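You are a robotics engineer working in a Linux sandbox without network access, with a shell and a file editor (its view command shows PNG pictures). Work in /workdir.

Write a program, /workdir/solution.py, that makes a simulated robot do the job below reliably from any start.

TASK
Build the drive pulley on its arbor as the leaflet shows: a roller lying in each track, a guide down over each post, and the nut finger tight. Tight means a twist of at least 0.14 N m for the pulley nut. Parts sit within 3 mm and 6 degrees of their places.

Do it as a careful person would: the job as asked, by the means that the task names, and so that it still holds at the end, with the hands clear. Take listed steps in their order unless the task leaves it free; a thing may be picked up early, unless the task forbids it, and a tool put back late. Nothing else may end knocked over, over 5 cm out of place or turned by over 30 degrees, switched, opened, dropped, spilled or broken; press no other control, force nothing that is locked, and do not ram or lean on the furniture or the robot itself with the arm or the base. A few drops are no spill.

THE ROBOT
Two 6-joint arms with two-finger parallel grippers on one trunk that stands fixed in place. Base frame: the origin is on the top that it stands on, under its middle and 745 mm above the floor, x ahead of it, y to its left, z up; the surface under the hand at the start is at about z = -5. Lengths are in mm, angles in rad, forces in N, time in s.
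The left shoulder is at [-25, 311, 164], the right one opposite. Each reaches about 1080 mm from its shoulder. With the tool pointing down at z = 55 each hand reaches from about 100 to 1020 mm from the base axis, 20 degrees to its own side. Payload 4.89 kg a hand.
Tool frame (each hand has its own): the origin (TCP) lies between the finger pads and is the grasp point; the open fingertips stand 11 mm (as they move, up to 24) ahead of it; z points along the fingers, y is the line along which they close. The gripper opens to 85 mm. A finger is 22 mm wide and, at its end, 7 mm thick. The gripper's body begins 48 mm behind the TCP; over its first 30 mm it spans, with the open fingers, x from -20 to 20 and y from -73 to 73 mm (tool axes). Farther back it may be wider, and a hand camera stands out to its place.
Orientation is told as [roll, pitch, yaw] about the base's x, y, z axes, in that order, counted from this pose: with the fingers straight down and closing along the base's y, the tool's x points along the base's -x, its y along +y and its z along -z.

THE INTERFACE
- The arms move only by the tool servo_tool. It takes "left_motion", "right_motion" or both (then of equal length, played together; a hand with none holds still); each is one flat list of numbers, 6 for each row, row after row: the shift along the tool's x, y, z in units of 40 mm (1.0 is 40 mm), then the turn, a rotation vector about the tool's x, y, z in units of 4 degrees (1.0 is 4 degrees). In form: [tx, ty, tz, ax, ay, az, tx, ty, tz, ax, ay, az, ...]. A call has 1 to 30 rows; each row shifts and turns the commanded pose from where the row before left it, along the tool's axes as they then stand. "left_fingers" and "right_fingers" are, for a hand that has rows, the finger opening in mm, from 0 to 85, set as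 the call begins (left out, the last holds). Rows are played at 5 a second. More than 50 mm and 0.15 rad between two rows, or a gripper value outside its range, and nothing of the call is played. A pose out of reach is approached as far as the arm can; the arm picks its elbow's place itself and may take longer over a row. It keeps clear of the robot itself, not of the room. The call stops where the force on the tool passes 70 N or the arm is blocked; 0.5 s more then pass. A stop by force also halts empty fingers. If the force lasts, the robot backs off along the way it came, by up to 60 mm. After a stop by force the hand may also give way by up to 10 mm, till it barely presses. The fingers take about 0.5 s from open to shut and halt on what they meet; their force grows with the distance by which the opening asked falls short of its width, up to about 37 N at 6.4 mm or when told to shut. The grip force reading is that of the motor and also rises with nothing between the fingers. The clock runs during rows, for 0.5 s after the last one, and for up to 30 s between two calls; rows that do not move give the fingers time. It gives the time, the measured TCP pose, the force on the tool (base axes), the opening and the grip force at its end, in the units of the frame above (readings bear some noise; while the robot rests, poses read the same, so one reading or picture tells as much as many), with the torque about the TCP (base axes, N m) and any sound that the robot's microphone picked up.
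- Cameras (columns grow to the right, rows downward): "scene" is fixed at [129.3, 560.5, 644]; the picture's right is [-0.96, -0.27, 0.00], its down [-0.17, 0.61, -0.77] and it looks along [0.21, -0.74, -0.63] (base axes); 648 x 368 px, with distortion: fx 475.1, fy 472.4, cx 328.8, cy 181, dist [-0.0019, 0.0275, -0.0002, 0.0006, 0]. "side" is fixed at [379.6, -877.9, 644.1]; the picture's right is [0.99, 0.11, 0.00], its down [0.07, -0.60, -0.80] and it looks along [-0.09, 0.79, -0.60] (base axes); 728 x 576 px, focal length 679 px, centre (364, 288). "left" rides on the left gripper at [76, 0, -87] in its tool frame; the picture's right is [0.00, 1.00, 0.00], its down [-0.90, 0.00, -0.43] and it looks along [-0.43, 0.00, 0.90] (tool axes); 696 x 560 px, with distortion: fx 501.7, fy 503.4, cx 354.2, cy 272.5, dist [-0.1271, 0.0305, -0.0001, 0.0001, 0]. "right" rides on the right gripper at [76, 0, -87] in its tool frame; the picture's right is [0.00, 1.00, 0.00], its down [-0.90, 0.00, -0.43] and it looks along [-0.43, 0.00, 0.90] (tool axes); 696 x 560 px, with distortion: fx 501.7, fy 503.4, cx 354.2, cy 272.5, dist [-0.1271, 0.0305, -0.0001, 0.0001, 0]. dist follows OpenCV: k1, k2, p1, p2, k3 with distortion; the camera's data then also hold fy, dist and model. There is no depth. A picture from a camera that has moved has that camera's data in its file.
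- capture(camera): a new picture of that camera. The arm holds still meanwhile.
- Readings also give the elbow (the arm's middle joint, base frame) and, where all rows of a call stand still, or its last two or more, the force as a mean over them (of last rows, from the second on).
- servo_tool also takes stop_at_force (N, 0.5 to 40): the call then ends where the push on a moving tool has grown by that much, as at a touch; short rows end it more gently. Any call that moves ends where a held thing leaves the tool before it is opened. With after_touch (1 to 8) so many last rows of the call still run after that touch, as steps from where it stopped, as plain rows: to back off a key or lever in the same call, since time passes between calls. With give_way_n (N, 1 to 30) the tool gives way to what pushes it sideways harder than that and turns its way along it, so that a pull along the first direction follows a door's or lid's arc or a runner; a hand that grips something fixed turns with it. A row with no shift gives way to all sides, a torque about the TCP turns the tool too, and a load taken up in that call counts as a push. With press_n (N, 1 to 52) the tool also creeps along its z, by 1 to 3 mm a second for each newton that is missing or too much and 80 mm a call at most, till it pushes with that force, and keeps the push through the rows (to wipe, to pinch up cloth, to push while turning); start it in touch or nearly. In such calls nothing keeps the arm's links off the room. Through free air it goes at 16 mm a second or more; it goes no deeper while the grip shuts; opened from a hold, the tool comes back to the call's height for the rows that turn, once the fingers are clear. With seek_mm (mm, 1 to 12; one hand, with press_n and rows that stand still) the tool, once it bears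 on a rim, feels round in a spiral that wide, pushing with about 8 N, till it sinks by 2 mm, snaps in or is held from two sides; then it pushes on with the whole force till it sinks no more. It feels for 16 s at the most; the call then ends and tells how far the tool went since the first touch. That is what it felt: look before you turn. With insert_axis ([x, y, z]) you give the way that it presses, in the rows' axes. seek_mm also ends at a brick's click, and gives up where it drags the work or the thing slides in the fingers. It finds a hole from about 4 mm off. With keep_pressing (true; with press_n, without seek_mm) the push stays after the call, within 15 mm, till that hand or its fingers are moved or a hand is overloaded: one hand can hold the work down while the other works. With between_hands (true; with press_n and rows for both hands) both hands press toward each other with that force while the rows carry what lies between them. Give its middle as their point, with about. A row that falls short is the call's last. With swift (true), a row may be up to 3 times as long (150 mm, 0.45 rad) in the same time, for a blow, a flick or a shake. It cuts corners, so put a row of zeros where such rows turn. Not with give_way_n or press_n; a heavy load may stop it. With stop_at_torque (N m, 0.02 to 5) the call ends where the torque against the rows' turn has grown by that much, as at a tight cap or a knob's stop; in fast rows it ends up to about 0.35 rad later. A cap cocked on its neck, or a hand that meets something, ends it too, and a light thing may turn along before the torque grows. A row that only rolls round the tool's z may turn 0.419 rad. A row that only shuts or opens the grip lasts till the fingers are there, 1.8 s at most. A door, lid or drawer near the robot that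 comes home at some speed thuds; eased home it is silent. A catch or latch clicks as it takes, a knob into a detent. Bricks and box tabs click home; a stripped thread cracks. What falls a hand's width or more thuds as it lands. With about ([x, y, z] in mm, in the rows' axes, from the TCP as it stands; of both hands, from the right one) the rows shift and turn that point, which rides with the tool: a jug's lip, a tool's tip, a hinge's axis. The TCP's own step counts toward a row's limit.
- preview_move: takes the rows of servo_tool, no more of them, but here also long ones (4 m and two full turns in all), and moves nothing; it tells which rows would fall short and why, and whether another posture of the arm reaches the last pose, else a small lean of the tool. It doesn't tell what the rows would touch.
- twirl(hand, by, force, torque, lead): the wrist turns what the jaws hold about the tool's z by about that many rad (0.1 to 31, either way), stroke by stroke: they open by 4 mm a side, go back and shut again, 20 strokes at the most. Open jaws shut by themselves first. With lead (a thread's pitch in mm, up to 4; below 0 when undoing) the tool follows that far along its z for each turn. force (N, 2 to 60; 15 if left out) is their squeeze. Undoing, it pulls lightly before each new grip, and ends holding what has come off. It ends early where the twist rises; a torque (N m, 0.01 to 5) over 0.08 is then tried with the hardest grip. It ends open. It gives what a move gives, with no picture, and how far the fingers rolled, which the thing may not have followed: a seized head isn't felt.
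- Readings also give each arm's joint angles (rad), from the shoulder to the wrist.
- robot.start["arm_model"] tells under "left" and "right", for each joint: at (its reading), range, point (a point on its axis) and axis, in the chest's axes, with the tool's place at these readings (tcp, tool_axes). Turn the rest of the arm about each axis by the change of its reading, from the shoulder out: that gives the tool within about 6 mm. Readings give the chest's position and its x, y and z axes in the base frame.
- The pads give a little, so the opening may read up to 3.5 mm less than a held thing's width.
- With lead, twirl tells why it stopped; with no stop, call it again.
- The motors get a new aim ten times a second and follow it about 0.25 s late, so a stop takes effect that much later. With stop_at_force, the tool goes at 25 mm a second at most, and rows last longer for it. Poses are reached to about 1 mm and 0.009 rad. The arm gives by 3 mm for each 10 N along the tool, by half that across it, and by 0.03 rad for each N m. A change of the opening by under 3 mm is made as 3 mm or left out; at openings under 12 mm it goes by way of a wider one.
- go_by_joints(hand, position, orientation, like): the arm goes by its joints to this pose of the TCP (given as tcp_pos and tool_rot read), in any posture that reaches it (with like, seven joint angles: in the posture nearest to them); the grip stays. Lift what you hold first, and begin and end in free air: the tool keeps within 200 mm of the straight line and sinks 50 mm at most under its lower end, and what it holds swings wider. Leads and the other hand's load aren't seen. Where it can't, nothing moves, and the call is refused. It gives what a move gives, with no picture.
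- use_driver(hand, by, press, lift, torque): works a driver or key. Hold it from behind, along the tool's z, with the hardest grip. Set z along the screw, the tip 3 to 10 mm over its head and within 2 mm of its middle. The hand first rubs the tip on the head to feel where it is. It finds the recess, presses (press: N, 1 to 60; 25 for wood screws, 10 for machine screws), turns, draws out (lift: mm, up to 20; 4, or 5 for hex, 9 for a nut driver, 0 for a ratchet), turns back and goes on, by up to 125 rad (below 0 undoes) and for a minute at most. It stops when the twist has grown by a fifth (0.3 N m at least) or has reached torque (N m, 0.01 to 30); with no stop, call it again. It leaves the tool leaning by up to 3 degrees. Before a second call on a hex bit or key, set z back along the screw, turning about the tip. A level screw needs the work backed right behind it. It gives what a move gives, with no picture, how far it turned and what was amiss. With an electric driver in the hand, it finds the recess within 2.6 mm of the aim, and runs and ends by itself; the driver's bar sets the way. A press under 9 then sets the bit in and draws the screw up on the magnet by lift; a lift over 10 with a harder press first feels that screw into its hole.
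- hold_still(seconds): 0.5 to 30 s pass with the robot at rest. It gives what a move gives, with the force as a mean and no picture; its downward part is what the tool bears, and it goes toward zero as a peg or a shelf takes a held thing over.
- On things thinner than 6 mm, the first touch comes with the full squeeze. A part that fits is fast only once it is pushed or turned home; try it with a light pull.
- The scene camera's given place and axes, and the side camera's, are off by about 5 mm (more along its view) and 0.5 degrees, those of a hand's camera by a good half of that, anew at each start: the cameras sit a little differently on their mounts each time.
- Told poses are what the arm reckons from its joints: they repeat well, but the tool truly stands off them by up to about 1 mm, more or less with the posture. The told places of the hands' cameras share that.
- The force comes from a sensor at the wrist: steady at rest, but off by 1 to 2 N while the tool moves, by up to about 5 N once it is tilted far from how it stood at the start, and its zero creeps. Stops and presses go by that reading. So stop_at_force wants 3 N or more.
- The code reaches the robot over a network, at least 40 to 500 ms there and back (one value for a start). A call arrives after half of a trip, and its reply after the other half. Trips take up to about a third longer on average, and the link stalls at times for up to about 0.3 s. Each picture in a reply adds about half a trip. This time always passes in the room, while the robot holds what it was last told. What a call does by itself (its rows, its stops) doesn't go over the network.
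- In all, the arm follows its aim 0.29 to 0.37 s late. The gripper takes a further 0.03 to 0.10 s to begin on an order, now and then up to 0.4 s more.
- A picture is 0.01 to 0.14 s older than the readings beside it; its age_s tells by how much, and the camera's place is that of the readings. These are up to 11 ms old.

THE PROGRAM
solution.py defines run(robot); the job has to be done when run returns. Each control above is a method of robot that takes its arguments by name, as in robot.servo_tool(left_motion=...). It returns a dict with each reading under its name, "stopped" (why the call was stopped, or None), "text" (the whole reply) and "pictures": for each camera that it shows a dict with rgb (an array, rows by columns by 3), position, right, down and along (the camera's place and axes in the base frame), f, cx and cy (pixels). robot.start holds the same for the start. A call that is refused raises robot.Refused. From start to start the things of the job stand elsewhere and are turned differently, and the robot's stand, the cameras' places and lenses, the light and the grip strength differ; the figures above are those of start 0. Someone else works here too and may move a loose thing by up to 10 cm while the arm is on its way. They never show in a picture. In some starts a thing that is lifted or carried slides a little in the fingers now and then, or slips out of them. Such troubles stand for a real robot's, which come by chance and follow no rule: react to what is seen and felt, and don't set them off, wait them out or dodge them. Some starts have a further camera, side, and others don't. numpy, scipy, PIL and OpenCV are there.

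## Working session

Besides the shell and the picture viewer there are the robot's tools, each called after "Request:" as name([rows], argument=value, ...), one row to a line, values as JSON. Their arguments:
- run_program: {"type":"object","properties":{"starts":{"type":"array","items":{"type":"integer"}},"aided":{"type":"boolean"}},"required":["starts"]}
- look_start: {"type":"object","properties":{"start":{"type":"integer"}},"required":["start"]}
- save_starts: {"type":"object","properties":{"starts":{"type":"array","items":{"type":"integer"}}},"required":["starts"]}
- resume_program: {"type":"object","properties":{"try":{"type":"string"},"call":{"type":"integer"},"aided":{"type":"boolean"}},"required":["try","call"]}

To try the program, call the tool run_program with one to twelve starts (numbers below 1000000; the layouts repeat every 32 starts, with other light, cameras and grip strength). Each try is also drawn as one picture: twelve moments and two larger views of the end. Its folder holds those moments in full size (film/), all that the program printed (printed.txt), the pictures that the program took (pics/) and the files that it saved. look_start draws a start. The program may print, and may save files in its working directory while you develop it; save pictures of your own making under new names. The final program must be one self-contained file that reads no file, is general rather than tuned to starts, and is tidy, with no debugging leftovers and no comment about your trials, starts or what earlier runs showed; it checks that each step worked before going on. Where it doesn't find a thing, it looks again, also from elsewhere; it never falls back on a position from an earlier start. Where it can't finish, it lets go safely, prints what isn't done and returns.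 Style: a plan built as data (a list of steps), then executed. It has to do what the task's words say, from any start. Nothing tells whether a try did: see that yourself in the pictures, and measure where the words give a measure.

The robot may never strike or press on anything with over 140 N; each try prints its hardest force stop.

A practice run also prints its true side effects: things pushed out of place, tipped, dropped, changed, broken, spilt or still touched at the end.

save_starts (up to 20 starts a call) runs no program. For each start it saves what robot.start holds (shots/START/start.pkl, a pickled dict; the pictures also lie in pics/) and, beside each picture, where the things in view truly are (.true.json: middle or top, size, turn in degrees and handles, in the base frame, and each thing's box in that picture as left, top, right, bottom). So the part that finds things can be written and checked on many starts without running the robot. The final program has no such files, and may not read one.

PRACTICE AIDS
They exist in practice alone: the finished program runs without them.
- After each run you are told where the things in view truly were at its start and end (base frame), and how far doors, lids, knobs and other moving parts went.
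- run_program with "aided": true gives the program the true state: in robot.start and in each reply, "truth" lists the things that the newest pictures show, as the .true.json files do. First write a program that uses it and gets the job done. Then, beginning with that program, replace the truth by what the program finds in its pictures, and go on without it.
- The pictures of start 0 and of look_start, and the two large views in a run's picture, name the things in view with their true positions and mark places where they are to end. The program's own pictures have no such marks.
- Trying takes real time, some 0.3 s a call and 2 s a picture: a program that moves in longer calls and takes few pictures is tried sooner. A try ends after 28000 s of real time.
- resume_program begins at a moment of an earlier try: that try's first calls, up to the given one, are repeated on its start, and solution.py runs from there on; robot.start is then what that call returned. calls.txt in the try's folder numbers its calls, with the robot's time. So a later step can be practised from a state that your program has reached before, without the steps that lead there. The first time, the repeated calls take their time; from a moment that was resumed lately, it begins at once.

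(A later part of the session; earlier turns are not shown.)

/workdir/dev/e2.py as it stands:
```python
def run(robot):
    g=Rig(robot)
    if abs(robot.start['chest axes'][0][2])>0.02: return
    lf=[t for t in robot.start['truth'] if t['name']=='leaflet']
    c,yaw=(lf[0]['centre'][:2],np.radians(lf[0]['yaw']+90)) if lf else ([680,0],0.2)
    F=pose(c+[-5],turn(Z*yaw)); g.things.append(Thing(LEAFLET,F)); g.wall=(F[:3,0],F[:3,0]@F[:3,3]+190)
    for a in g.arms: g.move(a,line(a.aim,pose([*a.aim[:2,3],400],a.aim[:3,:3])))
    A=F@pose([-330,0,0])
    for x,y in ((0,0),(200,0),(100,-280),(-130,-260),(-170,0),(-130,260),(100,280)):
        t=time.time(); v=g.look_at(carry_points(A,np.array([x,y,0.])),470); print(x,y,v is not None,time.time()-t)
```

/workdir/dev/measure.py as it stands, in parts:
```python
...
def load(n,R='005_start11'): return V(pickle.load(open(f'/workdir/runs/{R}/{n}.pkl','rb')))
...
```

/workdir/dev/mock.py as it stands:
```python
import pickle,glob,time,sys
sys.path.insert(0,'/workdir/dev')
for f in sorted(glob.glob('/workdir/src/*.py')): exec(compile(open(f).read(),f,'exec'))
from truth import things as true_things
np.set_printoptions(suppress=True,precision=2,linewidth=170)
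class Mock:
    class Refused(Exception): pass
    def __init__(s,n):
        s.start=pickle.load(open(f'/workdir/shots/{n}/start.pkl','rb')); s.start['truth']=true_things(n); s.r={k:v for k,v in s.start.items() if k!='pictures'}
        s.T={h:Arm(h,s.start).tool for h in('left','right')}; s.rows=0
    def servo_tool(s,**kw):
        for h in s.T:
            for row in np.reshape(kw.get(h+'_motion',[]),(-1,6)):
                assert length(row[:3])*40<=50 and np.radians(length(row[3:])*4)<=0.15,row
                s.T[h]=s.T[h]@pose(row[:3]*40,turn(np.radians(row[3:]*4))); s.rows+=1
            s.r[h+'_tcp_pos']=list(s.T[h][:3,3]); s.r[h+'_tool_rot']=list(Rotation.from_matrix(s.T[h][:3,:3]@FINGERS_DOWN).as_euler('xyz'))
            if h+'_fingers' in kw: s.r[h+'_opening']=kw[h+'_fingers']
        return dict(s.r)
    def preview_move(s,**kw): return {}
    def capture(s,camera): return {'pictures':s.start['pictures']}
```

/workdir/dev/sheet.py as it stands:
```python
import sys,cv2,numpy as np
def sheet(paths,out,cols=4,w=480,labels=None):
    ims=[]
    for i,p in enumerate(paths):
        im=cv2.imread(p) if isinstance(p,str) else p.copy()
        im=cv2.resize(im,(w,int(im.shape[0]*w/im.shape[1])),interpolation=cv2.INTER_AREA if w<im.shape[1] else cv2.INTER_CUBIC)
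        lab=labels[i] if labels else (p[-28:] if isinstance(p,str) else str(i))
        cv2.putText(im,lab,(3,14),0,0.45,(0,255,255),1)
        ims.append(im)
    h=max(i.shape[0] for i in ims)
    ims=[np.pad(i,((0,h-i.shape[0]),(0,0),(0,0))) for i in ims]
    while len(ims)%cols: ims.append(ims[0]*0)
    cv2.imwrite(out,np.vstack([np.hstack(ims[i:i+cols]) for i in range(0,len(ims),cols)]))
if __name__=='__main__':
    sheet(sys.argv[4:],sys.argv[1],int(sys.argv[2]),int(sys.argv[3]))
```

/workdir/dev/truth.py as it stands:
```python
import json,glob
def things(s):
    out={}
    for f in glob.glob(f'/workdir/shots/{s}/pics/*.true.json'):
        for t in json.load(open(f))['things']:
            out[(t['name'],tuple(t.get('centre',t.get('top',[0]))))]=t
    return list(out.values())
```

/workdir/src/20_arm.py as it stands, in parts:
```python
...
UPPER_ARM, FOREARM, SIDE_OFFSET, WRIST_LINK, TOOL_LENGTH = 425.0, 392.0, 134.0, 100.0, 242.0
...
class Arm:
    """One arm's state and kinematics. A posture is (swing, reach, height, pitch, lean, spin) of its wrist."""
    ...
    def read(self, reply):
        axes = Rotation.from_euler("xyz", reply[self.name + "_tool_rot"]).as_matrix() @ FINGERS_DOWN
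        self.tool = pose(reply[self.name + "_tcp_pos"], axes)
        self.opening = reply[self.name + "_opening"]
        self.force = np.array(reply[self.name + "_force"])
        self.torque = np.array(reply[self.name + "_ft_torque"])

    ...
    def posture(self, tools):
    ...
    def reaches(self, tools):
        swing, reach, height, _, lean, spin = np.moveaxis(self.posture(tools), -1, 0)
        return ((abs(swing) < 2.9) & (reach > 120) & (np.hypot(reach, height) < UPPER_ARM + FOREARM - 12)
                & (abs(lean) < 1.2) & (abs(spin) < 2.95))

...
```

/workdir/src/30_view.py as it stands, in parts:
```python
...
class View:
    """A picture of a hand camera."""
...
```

```bash
cd /workdir; python3 - <<'E'
p='src/20_arm.py'; s=open(p).read()
s=s.replace('''        swing, reach, height, _, lean, spin = np.moveaxis(self.posture(tools), -1, 0)
        return ((abs(swing) < 2.9) & (reach > 120) & (np.hypot(reach, height) < UPPER_ARM + FOREARM - 12)
''','''        swing, reach, height, pitch, lean, spin = np.moveaxis(self.posture(tools), -1, 0)
        span = np.hypot(reach - WRIST_LINK * np.cos(pitch), height + WRIST_LINK * np.sin(pitch))
        return ((abs(swing) < 2.9) & (reach > 120) & (span > 160) & (span < UPPER_ARM + FOREARM - 10)
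''')
open(p,'w').write(s)
p='dev/hooks.py'; s=open(p).read()
s=s.replace("DEV = {","""import builtins
LOG = open('log.txt', 'w')
def print(*a):
    builtins.print(*a, file=LOG, flush=True)
    if not str(a[0]).startswith(' '): builtins.print(*a)
DEV = {""",1)
open(p,'w').write(s)
E
sed -i 's/print(x,y,v is not None,time.time()-t)/v or print(x,y,"no view")/' dev/e2.py
cat src/*.py dev/hooks.py dev/e2.py > solution.py
```

```text
(no output)
```

Request:
run_program(starts=[25,2,4,10,14,15,20,21,23,24,28,30], aided=true)

```text
start 25: the program ran to its end; ended at 27 s after 25 calls; force stops 0; side effects: none; picture: runs/009_start25/film.png
truly, at the start (base frame, mm): black spacer ring middle [518.0, -176.0, 17.0], turned -36.0 degrees; steel bush middle [373.0, -93.0, 15.0], turned -179.0 degrees; pulley half middle [133.0, -183.0, 19.0], turned 28.0 degrees; ramp plate middle [241.0, 45.0, 4.0], turned -147.0 degrees; pulley washer middle [558.0, -205.0, 17.0], turned -36.0 degrees; roller weight middle [404.0, -477.0, 7.0], turned -168.0 degrees; roller weight middle [325.0, -252.0, 7.0], turned 34.0 degrees; roller weight middle [537.0, -330.0, 15.0], turned 56.0 degrees; roller weight middle [411.0, -139.0, 15.0], turned -132.0 degrees; roller weight middle [289.0, -137.0, 6.0], turned 147.0 degrees; roller weight middle [364.0, -351.0, 7.0], turned 34.0 degrees; nylon guide middle [320.0, -298.0, 6.0], turned -92.0 degrees; nylon guide middle [223.0, -335.0, 6.0], turned -85.0 degrees; nylon guide middle [547.0, -82.0, 6.0], turned 97.0 degrees; pulley nut middle [253.0, -107.0, 3.0], turned -145.0 degrees; leaflet middle [536.0, 88.0, 130.0], turned -31.0 degrees
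truly, at the end (base frame, mm): black spacer ring middle [518.0, -176.0, 17.0], turned -36.0 degrees; steel bush middle [373.0, -93.0, 15.0], turned -179.0 degrees; pulley half middle [133.0, -183.0, 19.0], turned 28.0 degrees; ramp plate middle [241.0, 45.0, 4.0], turned -147.0 degrees; pulley washer middle [558.0, -205.0, 17.0], turned -36.0 degrees; roller weight middle [404.0, -477.0, 7.0], turned -168.0 degrees; roller weight middle [325.0, -252.0, 7.0], turned 34.0 degrees; roller weight middle [537.0, -330.0, 15.0], turned 56.0 degrees; roller weight middle [411.0, -139.0, 15.0], turned -132.0 degrees; roller weight middle [289.0, -137.0, 6.0], turned 147.0 degrees; roller weight middle [364.0, -351.0, 7.0], turned 34.0 degrees; nylon guide middle [320.0, -298.0, 6.0], turned -92.0 degrees; nylon guide middle [223.0, -335.0, 6.0], turned -85.0 degrees; nylon guide middle [547.0, -82.0, 6.0], turned 97.0 degrees; pulley nut middle [253.0, -107.0, 3.0], turned -145.0 degrees; leaflet middle [536.0, 88.0, 130.0], turned -31.0 degrees

start 2: the program ran to its end; ended at 32 s after 27 calls; force stops 0; side effects: none; picture: runs/009_start2/film.png
truly, at the start (base frame, mm): black spacer ring middle [449.0, -179.0, 18.0], turned -82.0 degrees; steel bush middle [405.0, -288.0, 16.0], turned -146.0 degrees; pulley half middle [185.0, 49.0, 20.0], turned -1.0 degrees; ramp plate middle [422.0, 116.0, 5.0], turned -83.0 degrees; pulley washer middle [456.0, -228.0, 18.0], turned -82.0 degrees; roller weight middle [274.0, -64.0, 9.0], turned -70.0 degrees; roller weight middle [539.0, -103.0, 9.0], turned 21.0 degrees; roller weight middle [225.0, -64.0, 9.0], turned 4.0 degrees; roller weight middle [163.0, -65.0, 9.0], turned 126.0 degrees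; roller weight middle [463.0, -84.0, 9.0], turned 71.0 degrees; roller weight middle [164.0, -225.0, 9.0], turned -90.0 degrees; nylon guide middle [522.0, 92.0, 7.0], turned 74.0 degrees; nylon guide middle [330.0, 42.0, 7.0], turned -158.0 degrees; nylon guide middle [418.0, -446.0, 7.0], turned -166.0 degrees; pulley nut middle [296.0, 201.0, 5.0], turned 136.0 degrees; leaflet middle [691.0, 22.0, 132.0], turned -78.0 degrees
truly, at the end (base frame, mm): black spacer ring middle [449.0, -179.0, 18.0], turned -82.0 degrees; steel bush middle [405.0, -288.0, 16.0], turned -146.0 degrees; pulley half middle [185.0, 49.0, 20.0], turned -1.0 degrees; ramp plate middle [422.0, 116.0, 5.0], turned -83.0 degrees; pulley washer middle [456.0, -228.0, 18.0], turned -82.0 degrees; roller weight middle [274.0, -64.0, 9.0], turned -70.0 degrees; roller weight middle [539.0, -103.0, 9.0], turned 21.0 degrees; roller weight middle [225.0, -64.0, 9.0], turned 4.0 degrees; roller weight middle [163.0, -65.0, 9.0], turned 126.0 degrees; roller weight middle [463.0, -84.0, 9.0], turned 71.0 degrees; roller weight middle [164.0, -225.0, 9.0], turned -90.0 degrees; nylon guide middle [522.0, 92.0, 7.0], turned 74.0 degrees; nylon guide middle [330.0, 42.0, 7.0], turned -158.0 degrees; nylon guide middle [418.0, -446.0, 7.0], turned -166.0 degrees; pulley nut middle [296.0, 201.0, 5.0], turned 136.0 degrees; leaflet middle [691.0, 22.0, 132.0], turned -78.0 degrees

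start 4: the program ran to its end; ended at 33 s after 27 calls; force stops 0; side effects: none; picture: runs/009_start4/film.png
truly, at the start (base frame, mm): black spacer ring middle [467.0, -152.0, 11.0], turned -76.0 degrees; steel bush middle [504.0, 20.0, 9.0], turned 120.0 degrees; pulley half middle [145.0, 226.0, 13.0], turned -21.0 degrees; ramp plate middle [330.0, 164.0, -2.0], turned -121.0 degrees; pulley washer middle [479.0, -201.0, 11.0], turned -76.0 degrees; roller weight middle [497.0, -427.0, 1.0], turned 28.0 degrees; roller weight middle [343.0, -101.0, 9.0], turned 69.0 degrees; roller weight middle [568.0, -282.0, 1.0], turned -64.0 degrees; roller weight middle [499.0, -39.0, 1.0], turned -164.0 degrees; roller weight middle [248.0, -65.0, 1.0], turned 75.0 degrees; roller weight middle [395.0, -396.0, 2.0], turned 38.0 degrees; nylon guide middle [253.0, 38.0, 0.0], turned 81.0 degrees; nylon guide middle [389.0, 61.0, 0.0], turned 165.0 degrees; nylon guide middle [245.0, -352.0, 0.0], turned 29.0 degrees; pulley nut middle [445.0, 117.0, -2.0], turned -89.0 degrees; ring board middle [481.0, -211.0, 1.0], turned -76.0 degrees
truly, at the end (base frame, mm): black spacer ring middle [467.0, -152.0, 11.0], turned -76.0 degrees; steel bush middle [504.0, 20.0, 9.0], turned 120.0 degrees; pulley half middle [145.0, 226.0, 13.0], turned -21.0 degrees; ramp plate middle [330.0, 164.0, -2.0], turned -121.0 degrees; pulley washer middle [479.0, -201.0, 11.0], turned -76.0 degrees; roller weight middle [497.0, -427.0, 1.0], turned 28.0 degrees; roller weight middle [343.0, -101.0, 9.0], turned 69.0 degrees; roller weight middle [568.0, -282.0, 1.0], turned -64.0 degrees; roller weight middle [499.0, -39.0, 1.0], turned -164.0 degrees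; roller weight middle [248.0, -65.0, 1.0], turned 75.0 degrees; roller weight middle [395.0, -396.0, 2.0], turned 38.0 degrees; nylon guide middle [253.0, 38.0, 0.0], turned 81.0 degrees; nylon guide middle [389.0, 61.0, 0.0], turned 165.0 degrees; nylon guide middle [245.0, -352.0, 0.0], turned 29.0 degrees; pulley nut middle [445.0, 117.0, -2.0], turned -89.0 degrees

start 10: the program ran to its end; ended at 41 s after 26 calls; force stops 0; side effects: none; picture: runs/009_start10/film.png
truly, at the start (base frame, mm): black spacer ring middle [436.0, -272.0, 17.0], turned -93.0 degrees; steel bush middle [288.0, -457.0, 15.0], turned 9.0 degrees; pulley half middle [233.0, -7.0, 19.0], turned 137.0 degrees; ramp plate middle [491.0, 63.0, 4.0], turned 99.0 degrees; pulley washer middle [433.0, -322.0, 17.0], turned -93.0 degrees; roller weight middle [311.0, -150.0, 7.0], turned -64.0 degrees; roller weight middle [433.0, -133.0, 15.0], turned -85.0 degrees; roller weight middle [521.0, -245.0, 7.0], turned -9.0 degrees; roller weight middle [285.0, -142.0, 7.0], turned -122.0 degrees; roller weight middle [504.0, -97.0, 7.0], turned 157.0 degrees; roller weight middle [181.0, -117.0, 7.0], turned -64.0 degrees; nylon guide middle [286.0, 146.0, 6.0], turned -32.0 degrees; nylon guide middle [483.0, -174.0, 6.0], turned 132.0 degrees; nylon guide middle [550.0, -293.0, 6.0], turned 17.0 degrees; pulley nut middle [505.0, 198.0, 3.0], turned 71.0 degrees; leaflet middle [697.0, -230.0, 130.0], turned -97.0 degrees
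truly, at the end (base frame, mm): black spacer ring middle [436.0, -272.0, 17.0], turned -93.0 degrees; steel bush middle [288.0, -457.0, 15.0], turned 9.0 degrees; pulley half middle [233.0, -7.0, 19.0], turned 137.0 degrees; ramp plate middle [491.0, 63.0, 4.0], turned 99.0 degrees; pulley washer middle [433.0, -322.0, 17.0], turned -93.0 degrees; roller weight middle [311.0, -150.0, 7.0], turned -64.0 degrees; roller weight middle [433.0, -133.0, 15.0], turned -85.0 degrees; roller weight middle [521.0, -245.0, 7.0], turned -9.0 degrees; roller weight middle [285.0, -142.0, 7.0], turned -122.0 degrees; roller weight middle [504.0, -97.0, 7.0], turned 157.0 degrees; roller weight middle [181.0, -117.0, 7.0], turned -64.0 degrees; nylon guide middle [286.0, 146.0, 6.0], turned -32.0 degrees; nylon guide middle [483.0, -174.0, 6.0], turned 132.0 degrees; nylon guide middle [550.0, -293.0, 6.0], turned 17.0 degrees; pulley nut middle [505.0, 198.0, 3.0], turned 71.0 degrees; leaflet middle [697.0, -230.0, 130.0], turned -97.0 degrees

start 14: the program ran to its end; ended at 42 s after 29 calls; force stops 0; side effects: none; picture: runs/009_start14/film.png
truly, at the start (base frame, mm): black spacer ring middle [416.0, -128.0, 13.0], turned -83.0 degrees; steel bush middle [255.0, 8.0, 4.0], turned -82.0 degrees; pulley half middle [115.0, 128.0, 15.0], turned 33.0 degrees; ramp plate middle [414.0, 156.0, 0.0], turned -10.0 degrees; pulley washer middle [422.0, -177.0, 13.0], turned -83.0 degrees; roller weight middle [329.0, 32.0, 11.0], turned 41.0 degrees; roller weight middle [527.0, -181.0, 3.0], turned 131.0 degrees; roller weight middle [557.0, -299.0, 3.0], turned 88.0 degrees; roller weight middle [223.0, -34.0, 3.0], turned 157.0 degrees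; roller weight middle [457.0, -57.0, 3.0], turned 91.0 degrees; roller weight middle [333.0, -358.0, 3.0], turned -140.0 degrees; nylon guide middle [495.0, 6.0, 2.0], turned -25.0 degrees; nylon guide middle [217.0, 129.0, 2.0], turned -176.0 degrees; nylon guide middle [311.0, 73.0, 2.0], turned -167.0 degrees; pulley nut middle [359.0, 276.0, -1.0], turned 54.0 degrees; leaflet middle [662.0, 116.0, 126.0], turned -80.0 degrees
truly, at the end (base frame, mm): black spacer ring middle [416.0, -128.0, 13.0], turned -83.0 degrees; steel bush middle [255.0, 8.0, 4.0], turned -82.0 degrees; pulley half middle [115.0, 128.0, 15.0], turned 33.0 degrees; ramp plate middle [414.0, 156.0, 0.0], turned -10.0 degrees; pulley washer middle [422.0, -177.0, 13.0], turned -83.0 degrees; roller weight middle [329.0, 32.0, 11.0], turned 41.0 degrees; roller weight middle [527.0, -181.0, 3.0], turned 131.0 degrees; roller weight middle [557.0, -299.0, 3.0], turned 88.0 degrees; roller weight middle [223.0, -34.0, 3.0], turned 157.0 degrees; roller weight middle [457.0, -57.0, 3.0], turned 91.0 degrees; roller weight middle [333.0, -358.0, 3.0], turned -140.0 degrees; nylon guide middle [495.0, 6.0, 2.0], turned -25.0 degrees; nylon guide middle [217.0, 129.0, 2.0], turned -176.0 degrees; nylon guide middle [311.0, 73.0, 2.0], turned -167.0 degrees; pulley nut middle [359.0, 276.0, -1.0], turned 54.0 degrees

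start 15: the program ran to its end; ended at 40 s after 27 calls; force stops 0; side effects: none; picture: runs/009_start15/film.png
truly, at the start (base frame, mm): black spacer ring middle [344.0, -238.0, 11.0], turned -124.0 degrees; steel bush middle [188.0, -130.0, 8.0], turned -142.0 degrees; pulley half middle [150.0, 160.0, 13.0], turned -102.0 degrees; ramp plate middle [406.0, 132.0, -3.0], turned -65.0 degrees; pulley washer middle [316.0, -279.0, 10.0], turned -124.0 degrees; roller weight middle [432.0, -92.0, 1.0], turned -28.0 degrees; roller weight middle [382.0, -70.0, 1.0], turned 127.0 degrees; roller weight middle [136.0, -50.0, 1.0], turned -83.0 degrees; roller weight middle [268.0, 49.0, 1.0], turned 69.0 degrees; roller weight middle [8.0, -128.0, 1.0], turned -58.0 degrees; roller weight middle [135.0, -268.0, 9.0], turned -168.0 degrees; nylon guide middle [304.0, 237.0, 0.0], turned 33.0 degrees; nylon guide middle [172.0, 5.0, 0.0], turned 22.0 degrees; nylon guide middle [413.0, -27.0, 0.0], turned 119.0 degrees; pulley nut middle [269.0, 144.0, -3.0], turned 149.0 degrees; leaflet middle [620.0, -73.0, 124.0], turned -93.0 degrees
truly, at the end (base frame, mm): black spacer ring middle [344.0, -238.0, 11.0], turned -124.0 degrees; steel bush middle [188.0, -130.0, 8.0], turned -142.0 degrees; pulley half middle [150.0, 160.0, 13.0], turned -102.0 degrees; ramp plate middle [406.0, 132.0, -3.0], turned -65.0 degrees; pulley washer middle [316.0, -279.0, 10.0], turned -124.0 degrees; roller weight middle [432.0, -92.0, 1.0], turned -28.0 degrees; roller weight middle [382.0, -70.0, 1.0], turned 127.0 degrees; roller weight middle [136.0, -50.0, 1.0], turned -83.0 degrees; roller weight middle [268.0, 49.0, 1.0], turned 69.0 degrees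; roller weight middle [8.0, -128.0, 1.0], turned -58.0 degrees; roller weight middle [135.0, -268.0, 9.0], turned -168.0 degrees; nylon guide middle [304.0, 237.0, 0.0], turned 33.0 degrees; nylon guide middle [172.0, 5.0, 0.0], turned 22.0 degrees; nylon guide middle [413.0, -27.0, 0.0], turned 119.0 degrees; pulley nut middle [269.0, 144.0, -3.0], turned 149.0 degrees; leaflet middle [620.0, -73.0, 124.0], turned -93.0 degrees

start 20: the program ran to its end; ended at 34 s after 25 calls; force stops 0; side effects: none; picture: runs/009_start20/film.png
truly, at the start (base frame, mm): black spacer ring middle [334.0, -358.0, 18.0], turned -101.0 degrees; steel bush middle [264.0, -391.0, 15.0], turned -54.0 degrees; pulley half middle [238.0, 21.0, 20.0], turned -178.0 degrees; ramp plate middle [461.0, -47.0, 4.0], turned -106.0 degrees; pulley washer middle [325.0, -407.0, 17.0], turned -101.0 degrees; roller weight middle [215.0, -173.0, 8.0], turned 157.0 degrees; roller weight middle [398.0, -284.0, 8.0], turned 150.0 degrees; roller weight middle [126.0, -328.0, 8.0], turned 63.0 degrees; roller weight middle [232.0, -277.0, 8.0], turned -62.0 degrees; roller weight middle [205.0, -233.0, 8.0], turned -162.0 degrees; roller weight middle [321.0, -556.0, 8.0], turned -12.0 degrees; nylon guide middle [357.0, -22.0, 7.0], turned -36.0 degrees; nylon guide middle [82.0, -125.0, 7.0], turned -75.0 degrees; nylon guide middle [164.0, -61.0, 7.0], turned -13.0 degrees; pulley nut middle [152.0, -217.0, 4.0], turned 19.0 degrees; leaflet middle [549.0, -366.0, 131.0], turned -97.0 degrees
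truly, at the end (base frame, mm): black spacer ring middle [334.0, -358.0, 18.0], turned -101.0 degrees; steel bush middle [264.0, -391.0, 15.0], turned -54.0 degrees; pulley half middle [238.0, 21.0, 20.0], turned -178.0 degrees; ramp plate middle [461.0, -47.0, 4.0], turned -106.0 degrees; pulley washer middle [325.0, -407.0, 17.0], turned -101.0 degrees; roller weight middle [215.0, -173.0, 8.0], turned 157.0 degrees; roller weight middle [398.0, -284.0, 8.0], turned 150.0 degrees; roller weight middle [126.0, -328.0, 8.0], turned 63.0 degrees; roller weight middle [232.0, -277.0, 8.0], turned -62.0 degrees; roller weight middle [205.0, -233.0, 8.0], turned -162.0 degrees; roller weight middle [321.0, -556.0, 8.0], turned -12.0 degrees; nylon guide middle [357.0, -22.0, 7.0], turned -36.0 degrees; nylon guide middle [82.0, -125.0, 7.0], turned -75.0 degrees; nylon guide middle [164.0, -61.0, 7.0], turned -13.0 degrees; pulley nut middle [152.0, -217.0, 4.0], turned 19.0 degrees

start 21: the program ran to its end; ended at 40 s after 24 calls; force stops 0; side effects: none; picture: runs/009_start21/film.png
truly, at the start (base frame, mm): black spacer ring middle [485.0, -209.0, 14.0], turned -44.0 degrees; steel bush middle [364.0, -65.0, 12.0], turned 99.0 degrees; pulley half middle [159.0, -37.0, 16.0], turned -142.0 degrees; ramp plate middle [278.0, 37.0, 1.0], turned 21.0 degrees; pulley washer middle [521.0, -244.0, 14.0], turned -44.0 degrees; roller weight middle [439.0, -444.0, 4.0], turned 126.0 degrees; roller weight middle [239.0, -35.0, 4.0], turned -129.0 degrees; roller weight middle [260.0, -203.0, 4.0], turned 68.0 degrees; roller weight middle [445.0, -56.0, 4.0], turned -135.0 degrees; roller weight middle [220.0, -128.0, 4.0], turned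 65.0 degrees; roller weight middle [435.0, -224.0, 4.0], turned 38.0 degrees; nylon guide middle [224.0, 150.0, 3.0], turned 90.0 degrees; nylon guide middle [212.0, -354.0, 3.0], turned -38.0 degrees; nylon guide middle [507.0, -53.0, 3.0], turned 132.0 degrees; pulley nut middle [428.0, 50.0, 0.0], turned 68.0 degrees; leaflet middle [558.0, 102.0, 127.0], turned -53.0 degrees
truly, at the end (base frame, mm): black spacer ring middle [485.0, -209.0, 14.0], turned -44.0 degrees; steel bush middle [364.0, -65.0, 12.0], turned 99.0 degrees; pulley half middle [159.0, -37.0, 16.0], turned -142.0 degrees; ramp plate middle [278.0, 37.0, 1.0], turned 21.0 degrees; pulley washer middle [521.0, -244.0, 14.0], turned -44.0 degrees; roller weight middle [439.0, -444.0, 4.0], turned 126.0 degrees; roller weight middle [239.0, -35.0, 4.0], turned -129.0 degrees; roller weight middle [260.0, -203.0, 4.0], turned 68.0 degrees; roller weight middle [445.0, -56.0, 4.0], turned -135.0 degrees; roller weight middle [220.0, -128.0, 4.0], turned 65.0 degrees; roller weight middle [435.0, -224.0, 4.0], turned 38.0 degrees; nylon guide middle [224.0, 150.0, 3.0], turned 90.0 degrees; nylon guide middle [212.0, -354.0, 3.0], turned -38.0 degrees; nylon guide middle [507.0, -53.0, 3.0], turned 132.0 degrees; pulley nut middle [428.0, 50.0, 0.0], turned 68.0 degrees; leaflet middle [558.0, 102.0, 127.0], turned -53.0 degrees
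-130 260 no view

start 23: the program ran to its end; ended at 32 s after 27 calls; force stops 0; side effects: none; picture: runs/009_start23/film.png
truly, at the start (base frame, mm): black spacer ring middle [371.0, -188.0, 16.0], turned -88.0 degrees; steel bush middle [339.0, -224.0, 16.0], turned 97.0 degrees; pulley half middle [124.0, 180.0, 18.0], turned 73.0 degrees; ramp plate middle [295.0, 145.0, 3.0], turned 126.0 degrees; pulley washer middle [373.0, -238.0, 16.0], turned -88.0 degrees; roller weight middle [234.0, -388.0, 7.0], turned -56.0 degrees; roller weight middle [461.0, -166.0, 7.0], turned 32.0 degrees; roller weight middle [132.0, 29.0, 7.0], turned 123.0 degrees; roller weight middle [184.0, -110.0, 7.0], turned 143.0 degrees; roller weight middle [171.0, -207.0, 5.0], turned 111.0 degrees; roller weight middle [414.0, -105.0, 7.0], turned -149.0 degrees; nylon guide middle [150.0, -221.0, 5.0], turned 180.0 degrees; nylon guide middle [433.0, -40.0, 5.0], turned -116.0 degrees; nylon guide middle [146.0, -371.0, 5.0], turned 15.0 degrees; pulley nut middle [206.0, -32.0, 3.0], turned -129.0 degrees; leaflet middle [610.0, -20.0, 130.0], turned -93.0 degrees
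truly, at the end (base frame, mm): black spacer ring middle [371.0, -188.0, 16.0], turned -88.0 degrees; steel bush middle [339.0, -224.0, 16.0], turned 97.0 degrees; pulley half middle [124.0, 180.0, 18.0], turned 73.0 degrees; ramp plate middle [295.0, 145.0, 3.0], turned 126.0 degrees; pulley washer middle [373.0, -238.0, 16.0], turned -88.0 degrees; roller weight middle [234.0, -388.0, 7.0], turned -56.0 degrees; roller weight middle [461.0, -166.0, 7.0], turned 32.0 degrees; roller weight middle [132.0, 29.0, 7.0], turned 123.0 degrees; roller weight middle [184.0, -110.0, 7.0], turned 143.0 degrees; roller weight middle [171.0, -207.0, 5.0], turned 111.0 degrees; roller weight middle [414.0, -105.0, 7.0], turned -149.0 degrees; nylon guide middle [150.0, -221.0, 5.0], turned 180.0 degrees; nylon guide middle [433.0, -40.0, 5.0], turned -116.0 degrees; nylon guide middle [146.0, -371.0, 5.0], turned 15.0 degrees; pulley nut middle [206.0, -32.0, 3.0], turned -129.0 degrees; leaflet middle [610.0, -20.0, 130.0], turned -93.0 degrees

start 24: the program ran to its end; ended at 31 s after 27 calls; force stops 0; side effects: none; picture: runs/009_start24/film.png
truly, at the start (base frame, mm): black spacer ring middle [463.0, -268.0, 14.0], turned -82.0 degrees; steel bush middle [415.0, -170.0, 19.0], turned -123.0 degrees; pulley half middle [235.0, 9.0, 16.0], turned 28.0 degrees; ramp plate middle [409.0, 88.0, 0.0], turned -65.0 degrees; pulley washer middle [470.0, -317.0, 13.0], turned -82.0 degrees; roller weight middle [508.0, -168.0, 4.0], turned -137.0 degrees; roller weight middle [314.0, -124.0, 4.0], turned 115.0 degrees; roller weight middle [585.0, -328.0, 4.0], turned -82.0 degrees; roller weight middle [260.0, -258.0, 12.0], turned -56.0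 degrees; roller weight middle [367.0, -391.0, 12.0], turned 25.0 degrees; roller weight middle [448.0, -21.0, 4.0], turned 103.0 degrees; nylon guide middle [565.0, -283.0, 3.0], turned 167.0 degrees; nylon guide middle [503.0, -58.0, 3.0], turned -143.0 degrees; nylon guide middle [529.0, 15.0, 3.0], turned 138.0 degrees; pulley nut middle [400.0, 198.0, 0.0], turned 124.0 degrees; leaflet middle [697.0, -38.0, 127.0], turned -82.0 degrees
truly, at the end (base frame, mm): black spacer ring middle [463.0, -268.0, 14.0], turned -82.0 degrees; steel bush middle [415.0, -170.0, 19.0], turned -123.0 degrees; pulley half middle [235.0, 9.0, 16.0], turned 28.0 degrees; ramp plate middle [409.0, 88.0, 0.0], turned -65.0 degrees; pulley washer middle [470.0, -317.0, 13.0], turned -82.0 degrees; roller weight middle [508.0, -168.0, 4.0], turned -137.0 degrees; roller weight middle [314.0, -124.0, 4.0], turned 115.0 degrees; roller weight middle [585.0, -328.0, 4.0], turned -82.0 degrees; roller weight middle [260.0, -258.0, 12.0], turned -56.0 degrees; roller weight middle [367.0, -391.0, 12.0], turned 25.0 degrees; roller weight middle [448.0, -21.0, 4.0], turned 103.0 degrees; nylon guide middle [565.0, -283.0, 3.0], turned 167.0 degrees; nylon guide middle [503.0, -58.0, 3.0], turned -143.0 degrees; nylon guide middle [529.0, 15.0, 3.0], turned 138.0 degrees; pulley nut middle [400.0, 198.0, 0.0], turned 124.0 degrees

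start 28: the program ran to its end; ended at 40 s after 30 calls; force stops 0; side effects: none; picture: runs/009_start28/film.png
truly, at the start (base frame, mm): black spacer ring middle [346.0, -161.0, 10.0], turned -91.0 degrees; steel bush middle [244.0, -115.0, 7.0], turned -15.0 degrees; pulley half middle [97.0, 195.0, 12.0], turned -41.0 degrees; ramp plate middle [309.0, 139.0, -3.0], turned -89.0 degrees; pulley washer middle [345.0, -211.0, 10.0], turned -91.0 degrees; roller weight middle [132.0, -13.0, 0.0], turned 176.0 degrees; roller weight middle [318.0, -63.0, 8.0], turned -83.0 degrees; roller weight middle [168.0, 19.0, 0.0], turned 76.0 degrees; roller weight middle [416.0, -43.0, 0.0], turned 175.0 degrees; roller weight middle [386.0, 50.0, 0.0], turned -157.0 degrees; roller weight middle [436.0, -288.0, 0.0], turned -73.0 degrees; nylon guide middle [226.0, -47.0, -1.0], turned 136.0 degrees; nylon guide middle [482.0, -94.0, -1.0], turned -134.0 degrees; nylon guide middle [446.0, -250.0, -1.0], turned -135.0 degrees; pulley nut middle [366.0, 253.0, -3.0], turned -4.0 degrees; leaflet middle [613.0, -65.0, 123.0], turned -91.0 degrees
truly, at the end (base frame, mm): black spacer ring middle [346.0, -161.0, 10.0], turned -91.0 degrees; steel bush middle [244.0, -115.0, 7.0], turned -15.0 degrees; pulley half middle [97.0, 195.0, 12.0], turned -41.0 degrees; ramp plate middle [309.0, 139.0, -3.0], turned -89.0 degrees; pulley washer middle [345.0, -211.0, 10.0], turned -91.0 degrees; roller weight middle [132.0, -13.0, 0.0], turned 176.0 degrees; roller weight middle [318.0, -63.0, 8.0], turned -83.0 degrees; roller weight middle [168.0, 19.0, 0.0], turned 76.0 degrees; roller weight middle [416.0, -43.0, 0.0], turned 175.0 degrees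; roller weight middle [386.0, 50.0, 0.0], turned -157.0 degrees; roller weight middle [436.0, -288.0, 0.0], turned -73.0 degrees; nylon guide middle [226.0, -47.0, -1.0], turned 136.0 degrees; nylon guide middle [482.0, -94.0, -1.0], turned -134.0 degrees; nylon guide middle [446.0, -250.0, -1.0], turned -135.0 degrees; pulley nut middle [366.0, 253.0, -3.0], turned -4.0 degrees; leaflet middle [613.0, -65.0, 123.0], turned -91.0 degrees

start 30: the program ran to its end; ended at 30 s after 25 calls; force stops 0; side effects: none; picture: runs/009_start30/film.png
truly, at the start (base frame, mm): black spacer ring middle [418.0, -249.0, 17.0], turned -42.0 degrees; steel bush middle [482.0, -528.0, 15.0], turned 30.0 degrees; pulley half middle [88.0, -178.0, 19.0], turned 94.0 degrees; ramp plate middle [101.0, 110.0, 4.0], turned 29.0 degrees; pulley washer middle [455.0, -283.0, 17.0], turned -42.0 degrees; roller weight middle [219.0, -134.0, 7.0], turned -157.0 degrees; roller weight middle [332.0, -504.0, 7.0], turned 88.0 degrees; roller weight middle [311.0, -299.0, 6.0], turned 141.0 degrees; roller weight middle [543.0, -393.0, 7.0], turned -165.0 degrees; roller weight middle [224.0, -290.0, 7.0], turned -44.0 degrees; roller weight middle [324.0, -178.0, 15.0], turned 176.0 degrees; nylon guide middle [279.0, -534.0, 6.0], turned -84.0 degrees; nylon guide middle [321.0, -71.0, 6.0], turned -101.0 degrees; nylon guide middle [217.0, -32.0, 6.0], turned -139.0 degrees; pulley nut middle [155.0, -6.0, 3.0], turned -2.0 degrees; leaflet middle [570.0, -73.0, 130.0], turned -35.0 degrees
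truly, at the end (base frame, mm): black spacer ring middle [418.0, -249.0, 17.0], turned -42.0 degrees; steel bush middle [482.0, -528.0, 15.0], turned 30.0 degrees; pulley half middle [88.0, -178.0, 19.0], turned 94.0 degrees; ramp plate middle [101.0, 110.0, 4.0], turned 29.0 degrees; pulley washer middle [455.0, -283.0, 17.0], turned -42.0 degrees; roller weight middle [219.0, -134.0, 7.0], turned -157.0 degrees; roller weight middle [332.0, -504.0, 7.0], turned 88.0 degrees; roller weight middle [311.0, -299.0, 6.0], turned 141.0 degrees; roller weight middle [543.0, -393.0, 7.0], turned -165.0 degrees; roller weight middle [224.0, -290.0, 7.0], turned -44.0 degrees; roller weight middle [324.0, -178.0, 15.0], turned 176.0 degrees; nylon guide middle [279.0, -534.0, 6.0], turned -84.0 degrees; nylon guide middle [321.0, -71.0, 6.0], turned -101.0 degrees; nylon guide middle [217.0, -32.0, 6.0], turned -139.0 degrees; pulley nut middle [155.0, -6.0, 3.0], turned -2.0 degrees
```

```bash
cd /workdir; cat > dev/data.py <<'E'
from mock import *
from sheet import sheet
import os,re
START=pickle.load(open('/workdir/shots/0/start.pkl','rb'))
KINDS={k.name:k for k in list(globals().values()) if isinstance(k,Kind)}
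def load_view(f,arms=None):
    d=pickle.load(open(f,'rb')); a=Arm(d['arm'],START) if arms is None else arms.setdefault(d['arm'],Arm(d['arm'],START))
    a.tool=d['tool']; a.opening=d['opening']; a.mount=d['mount'].copy()
    v=View({**d['picture'],'rgb':cv2.imdecode(d['png'],1)},a,d['bodies']); v.d=d; v.name=f[-22:]; return v
def load_run(r):
    arms={}; return [load_view(f,arms) for f in sorted(glob.glob(f'/workdir/runs/{r}/v*.pkl'))]
def bgr(v): return v.rgb[:,:,::-1].copy()
E
cd dev; python3 - <<'E'
from data import *
ims=[];lab=[]
for i,r in enumerate(sorted(glob.glob('../runs/009_*'))):
    fs=sorted(glob.glob(r+'/v*.pkl')); v=load_view(fs[[0,4,3,5,1,0][i%6]]); im=bgr(v)
    c,_=cv2.findContours(v.open.astype(np.uint8),cv2.RETR_LIST,1); cv2.drawContours(im,c,-1,(255,0,255)); ims.append(im); lab.append(v.name)
sheet(ims,'../view/a.png',4,490,lab)
E
```

```text
(no output)
```

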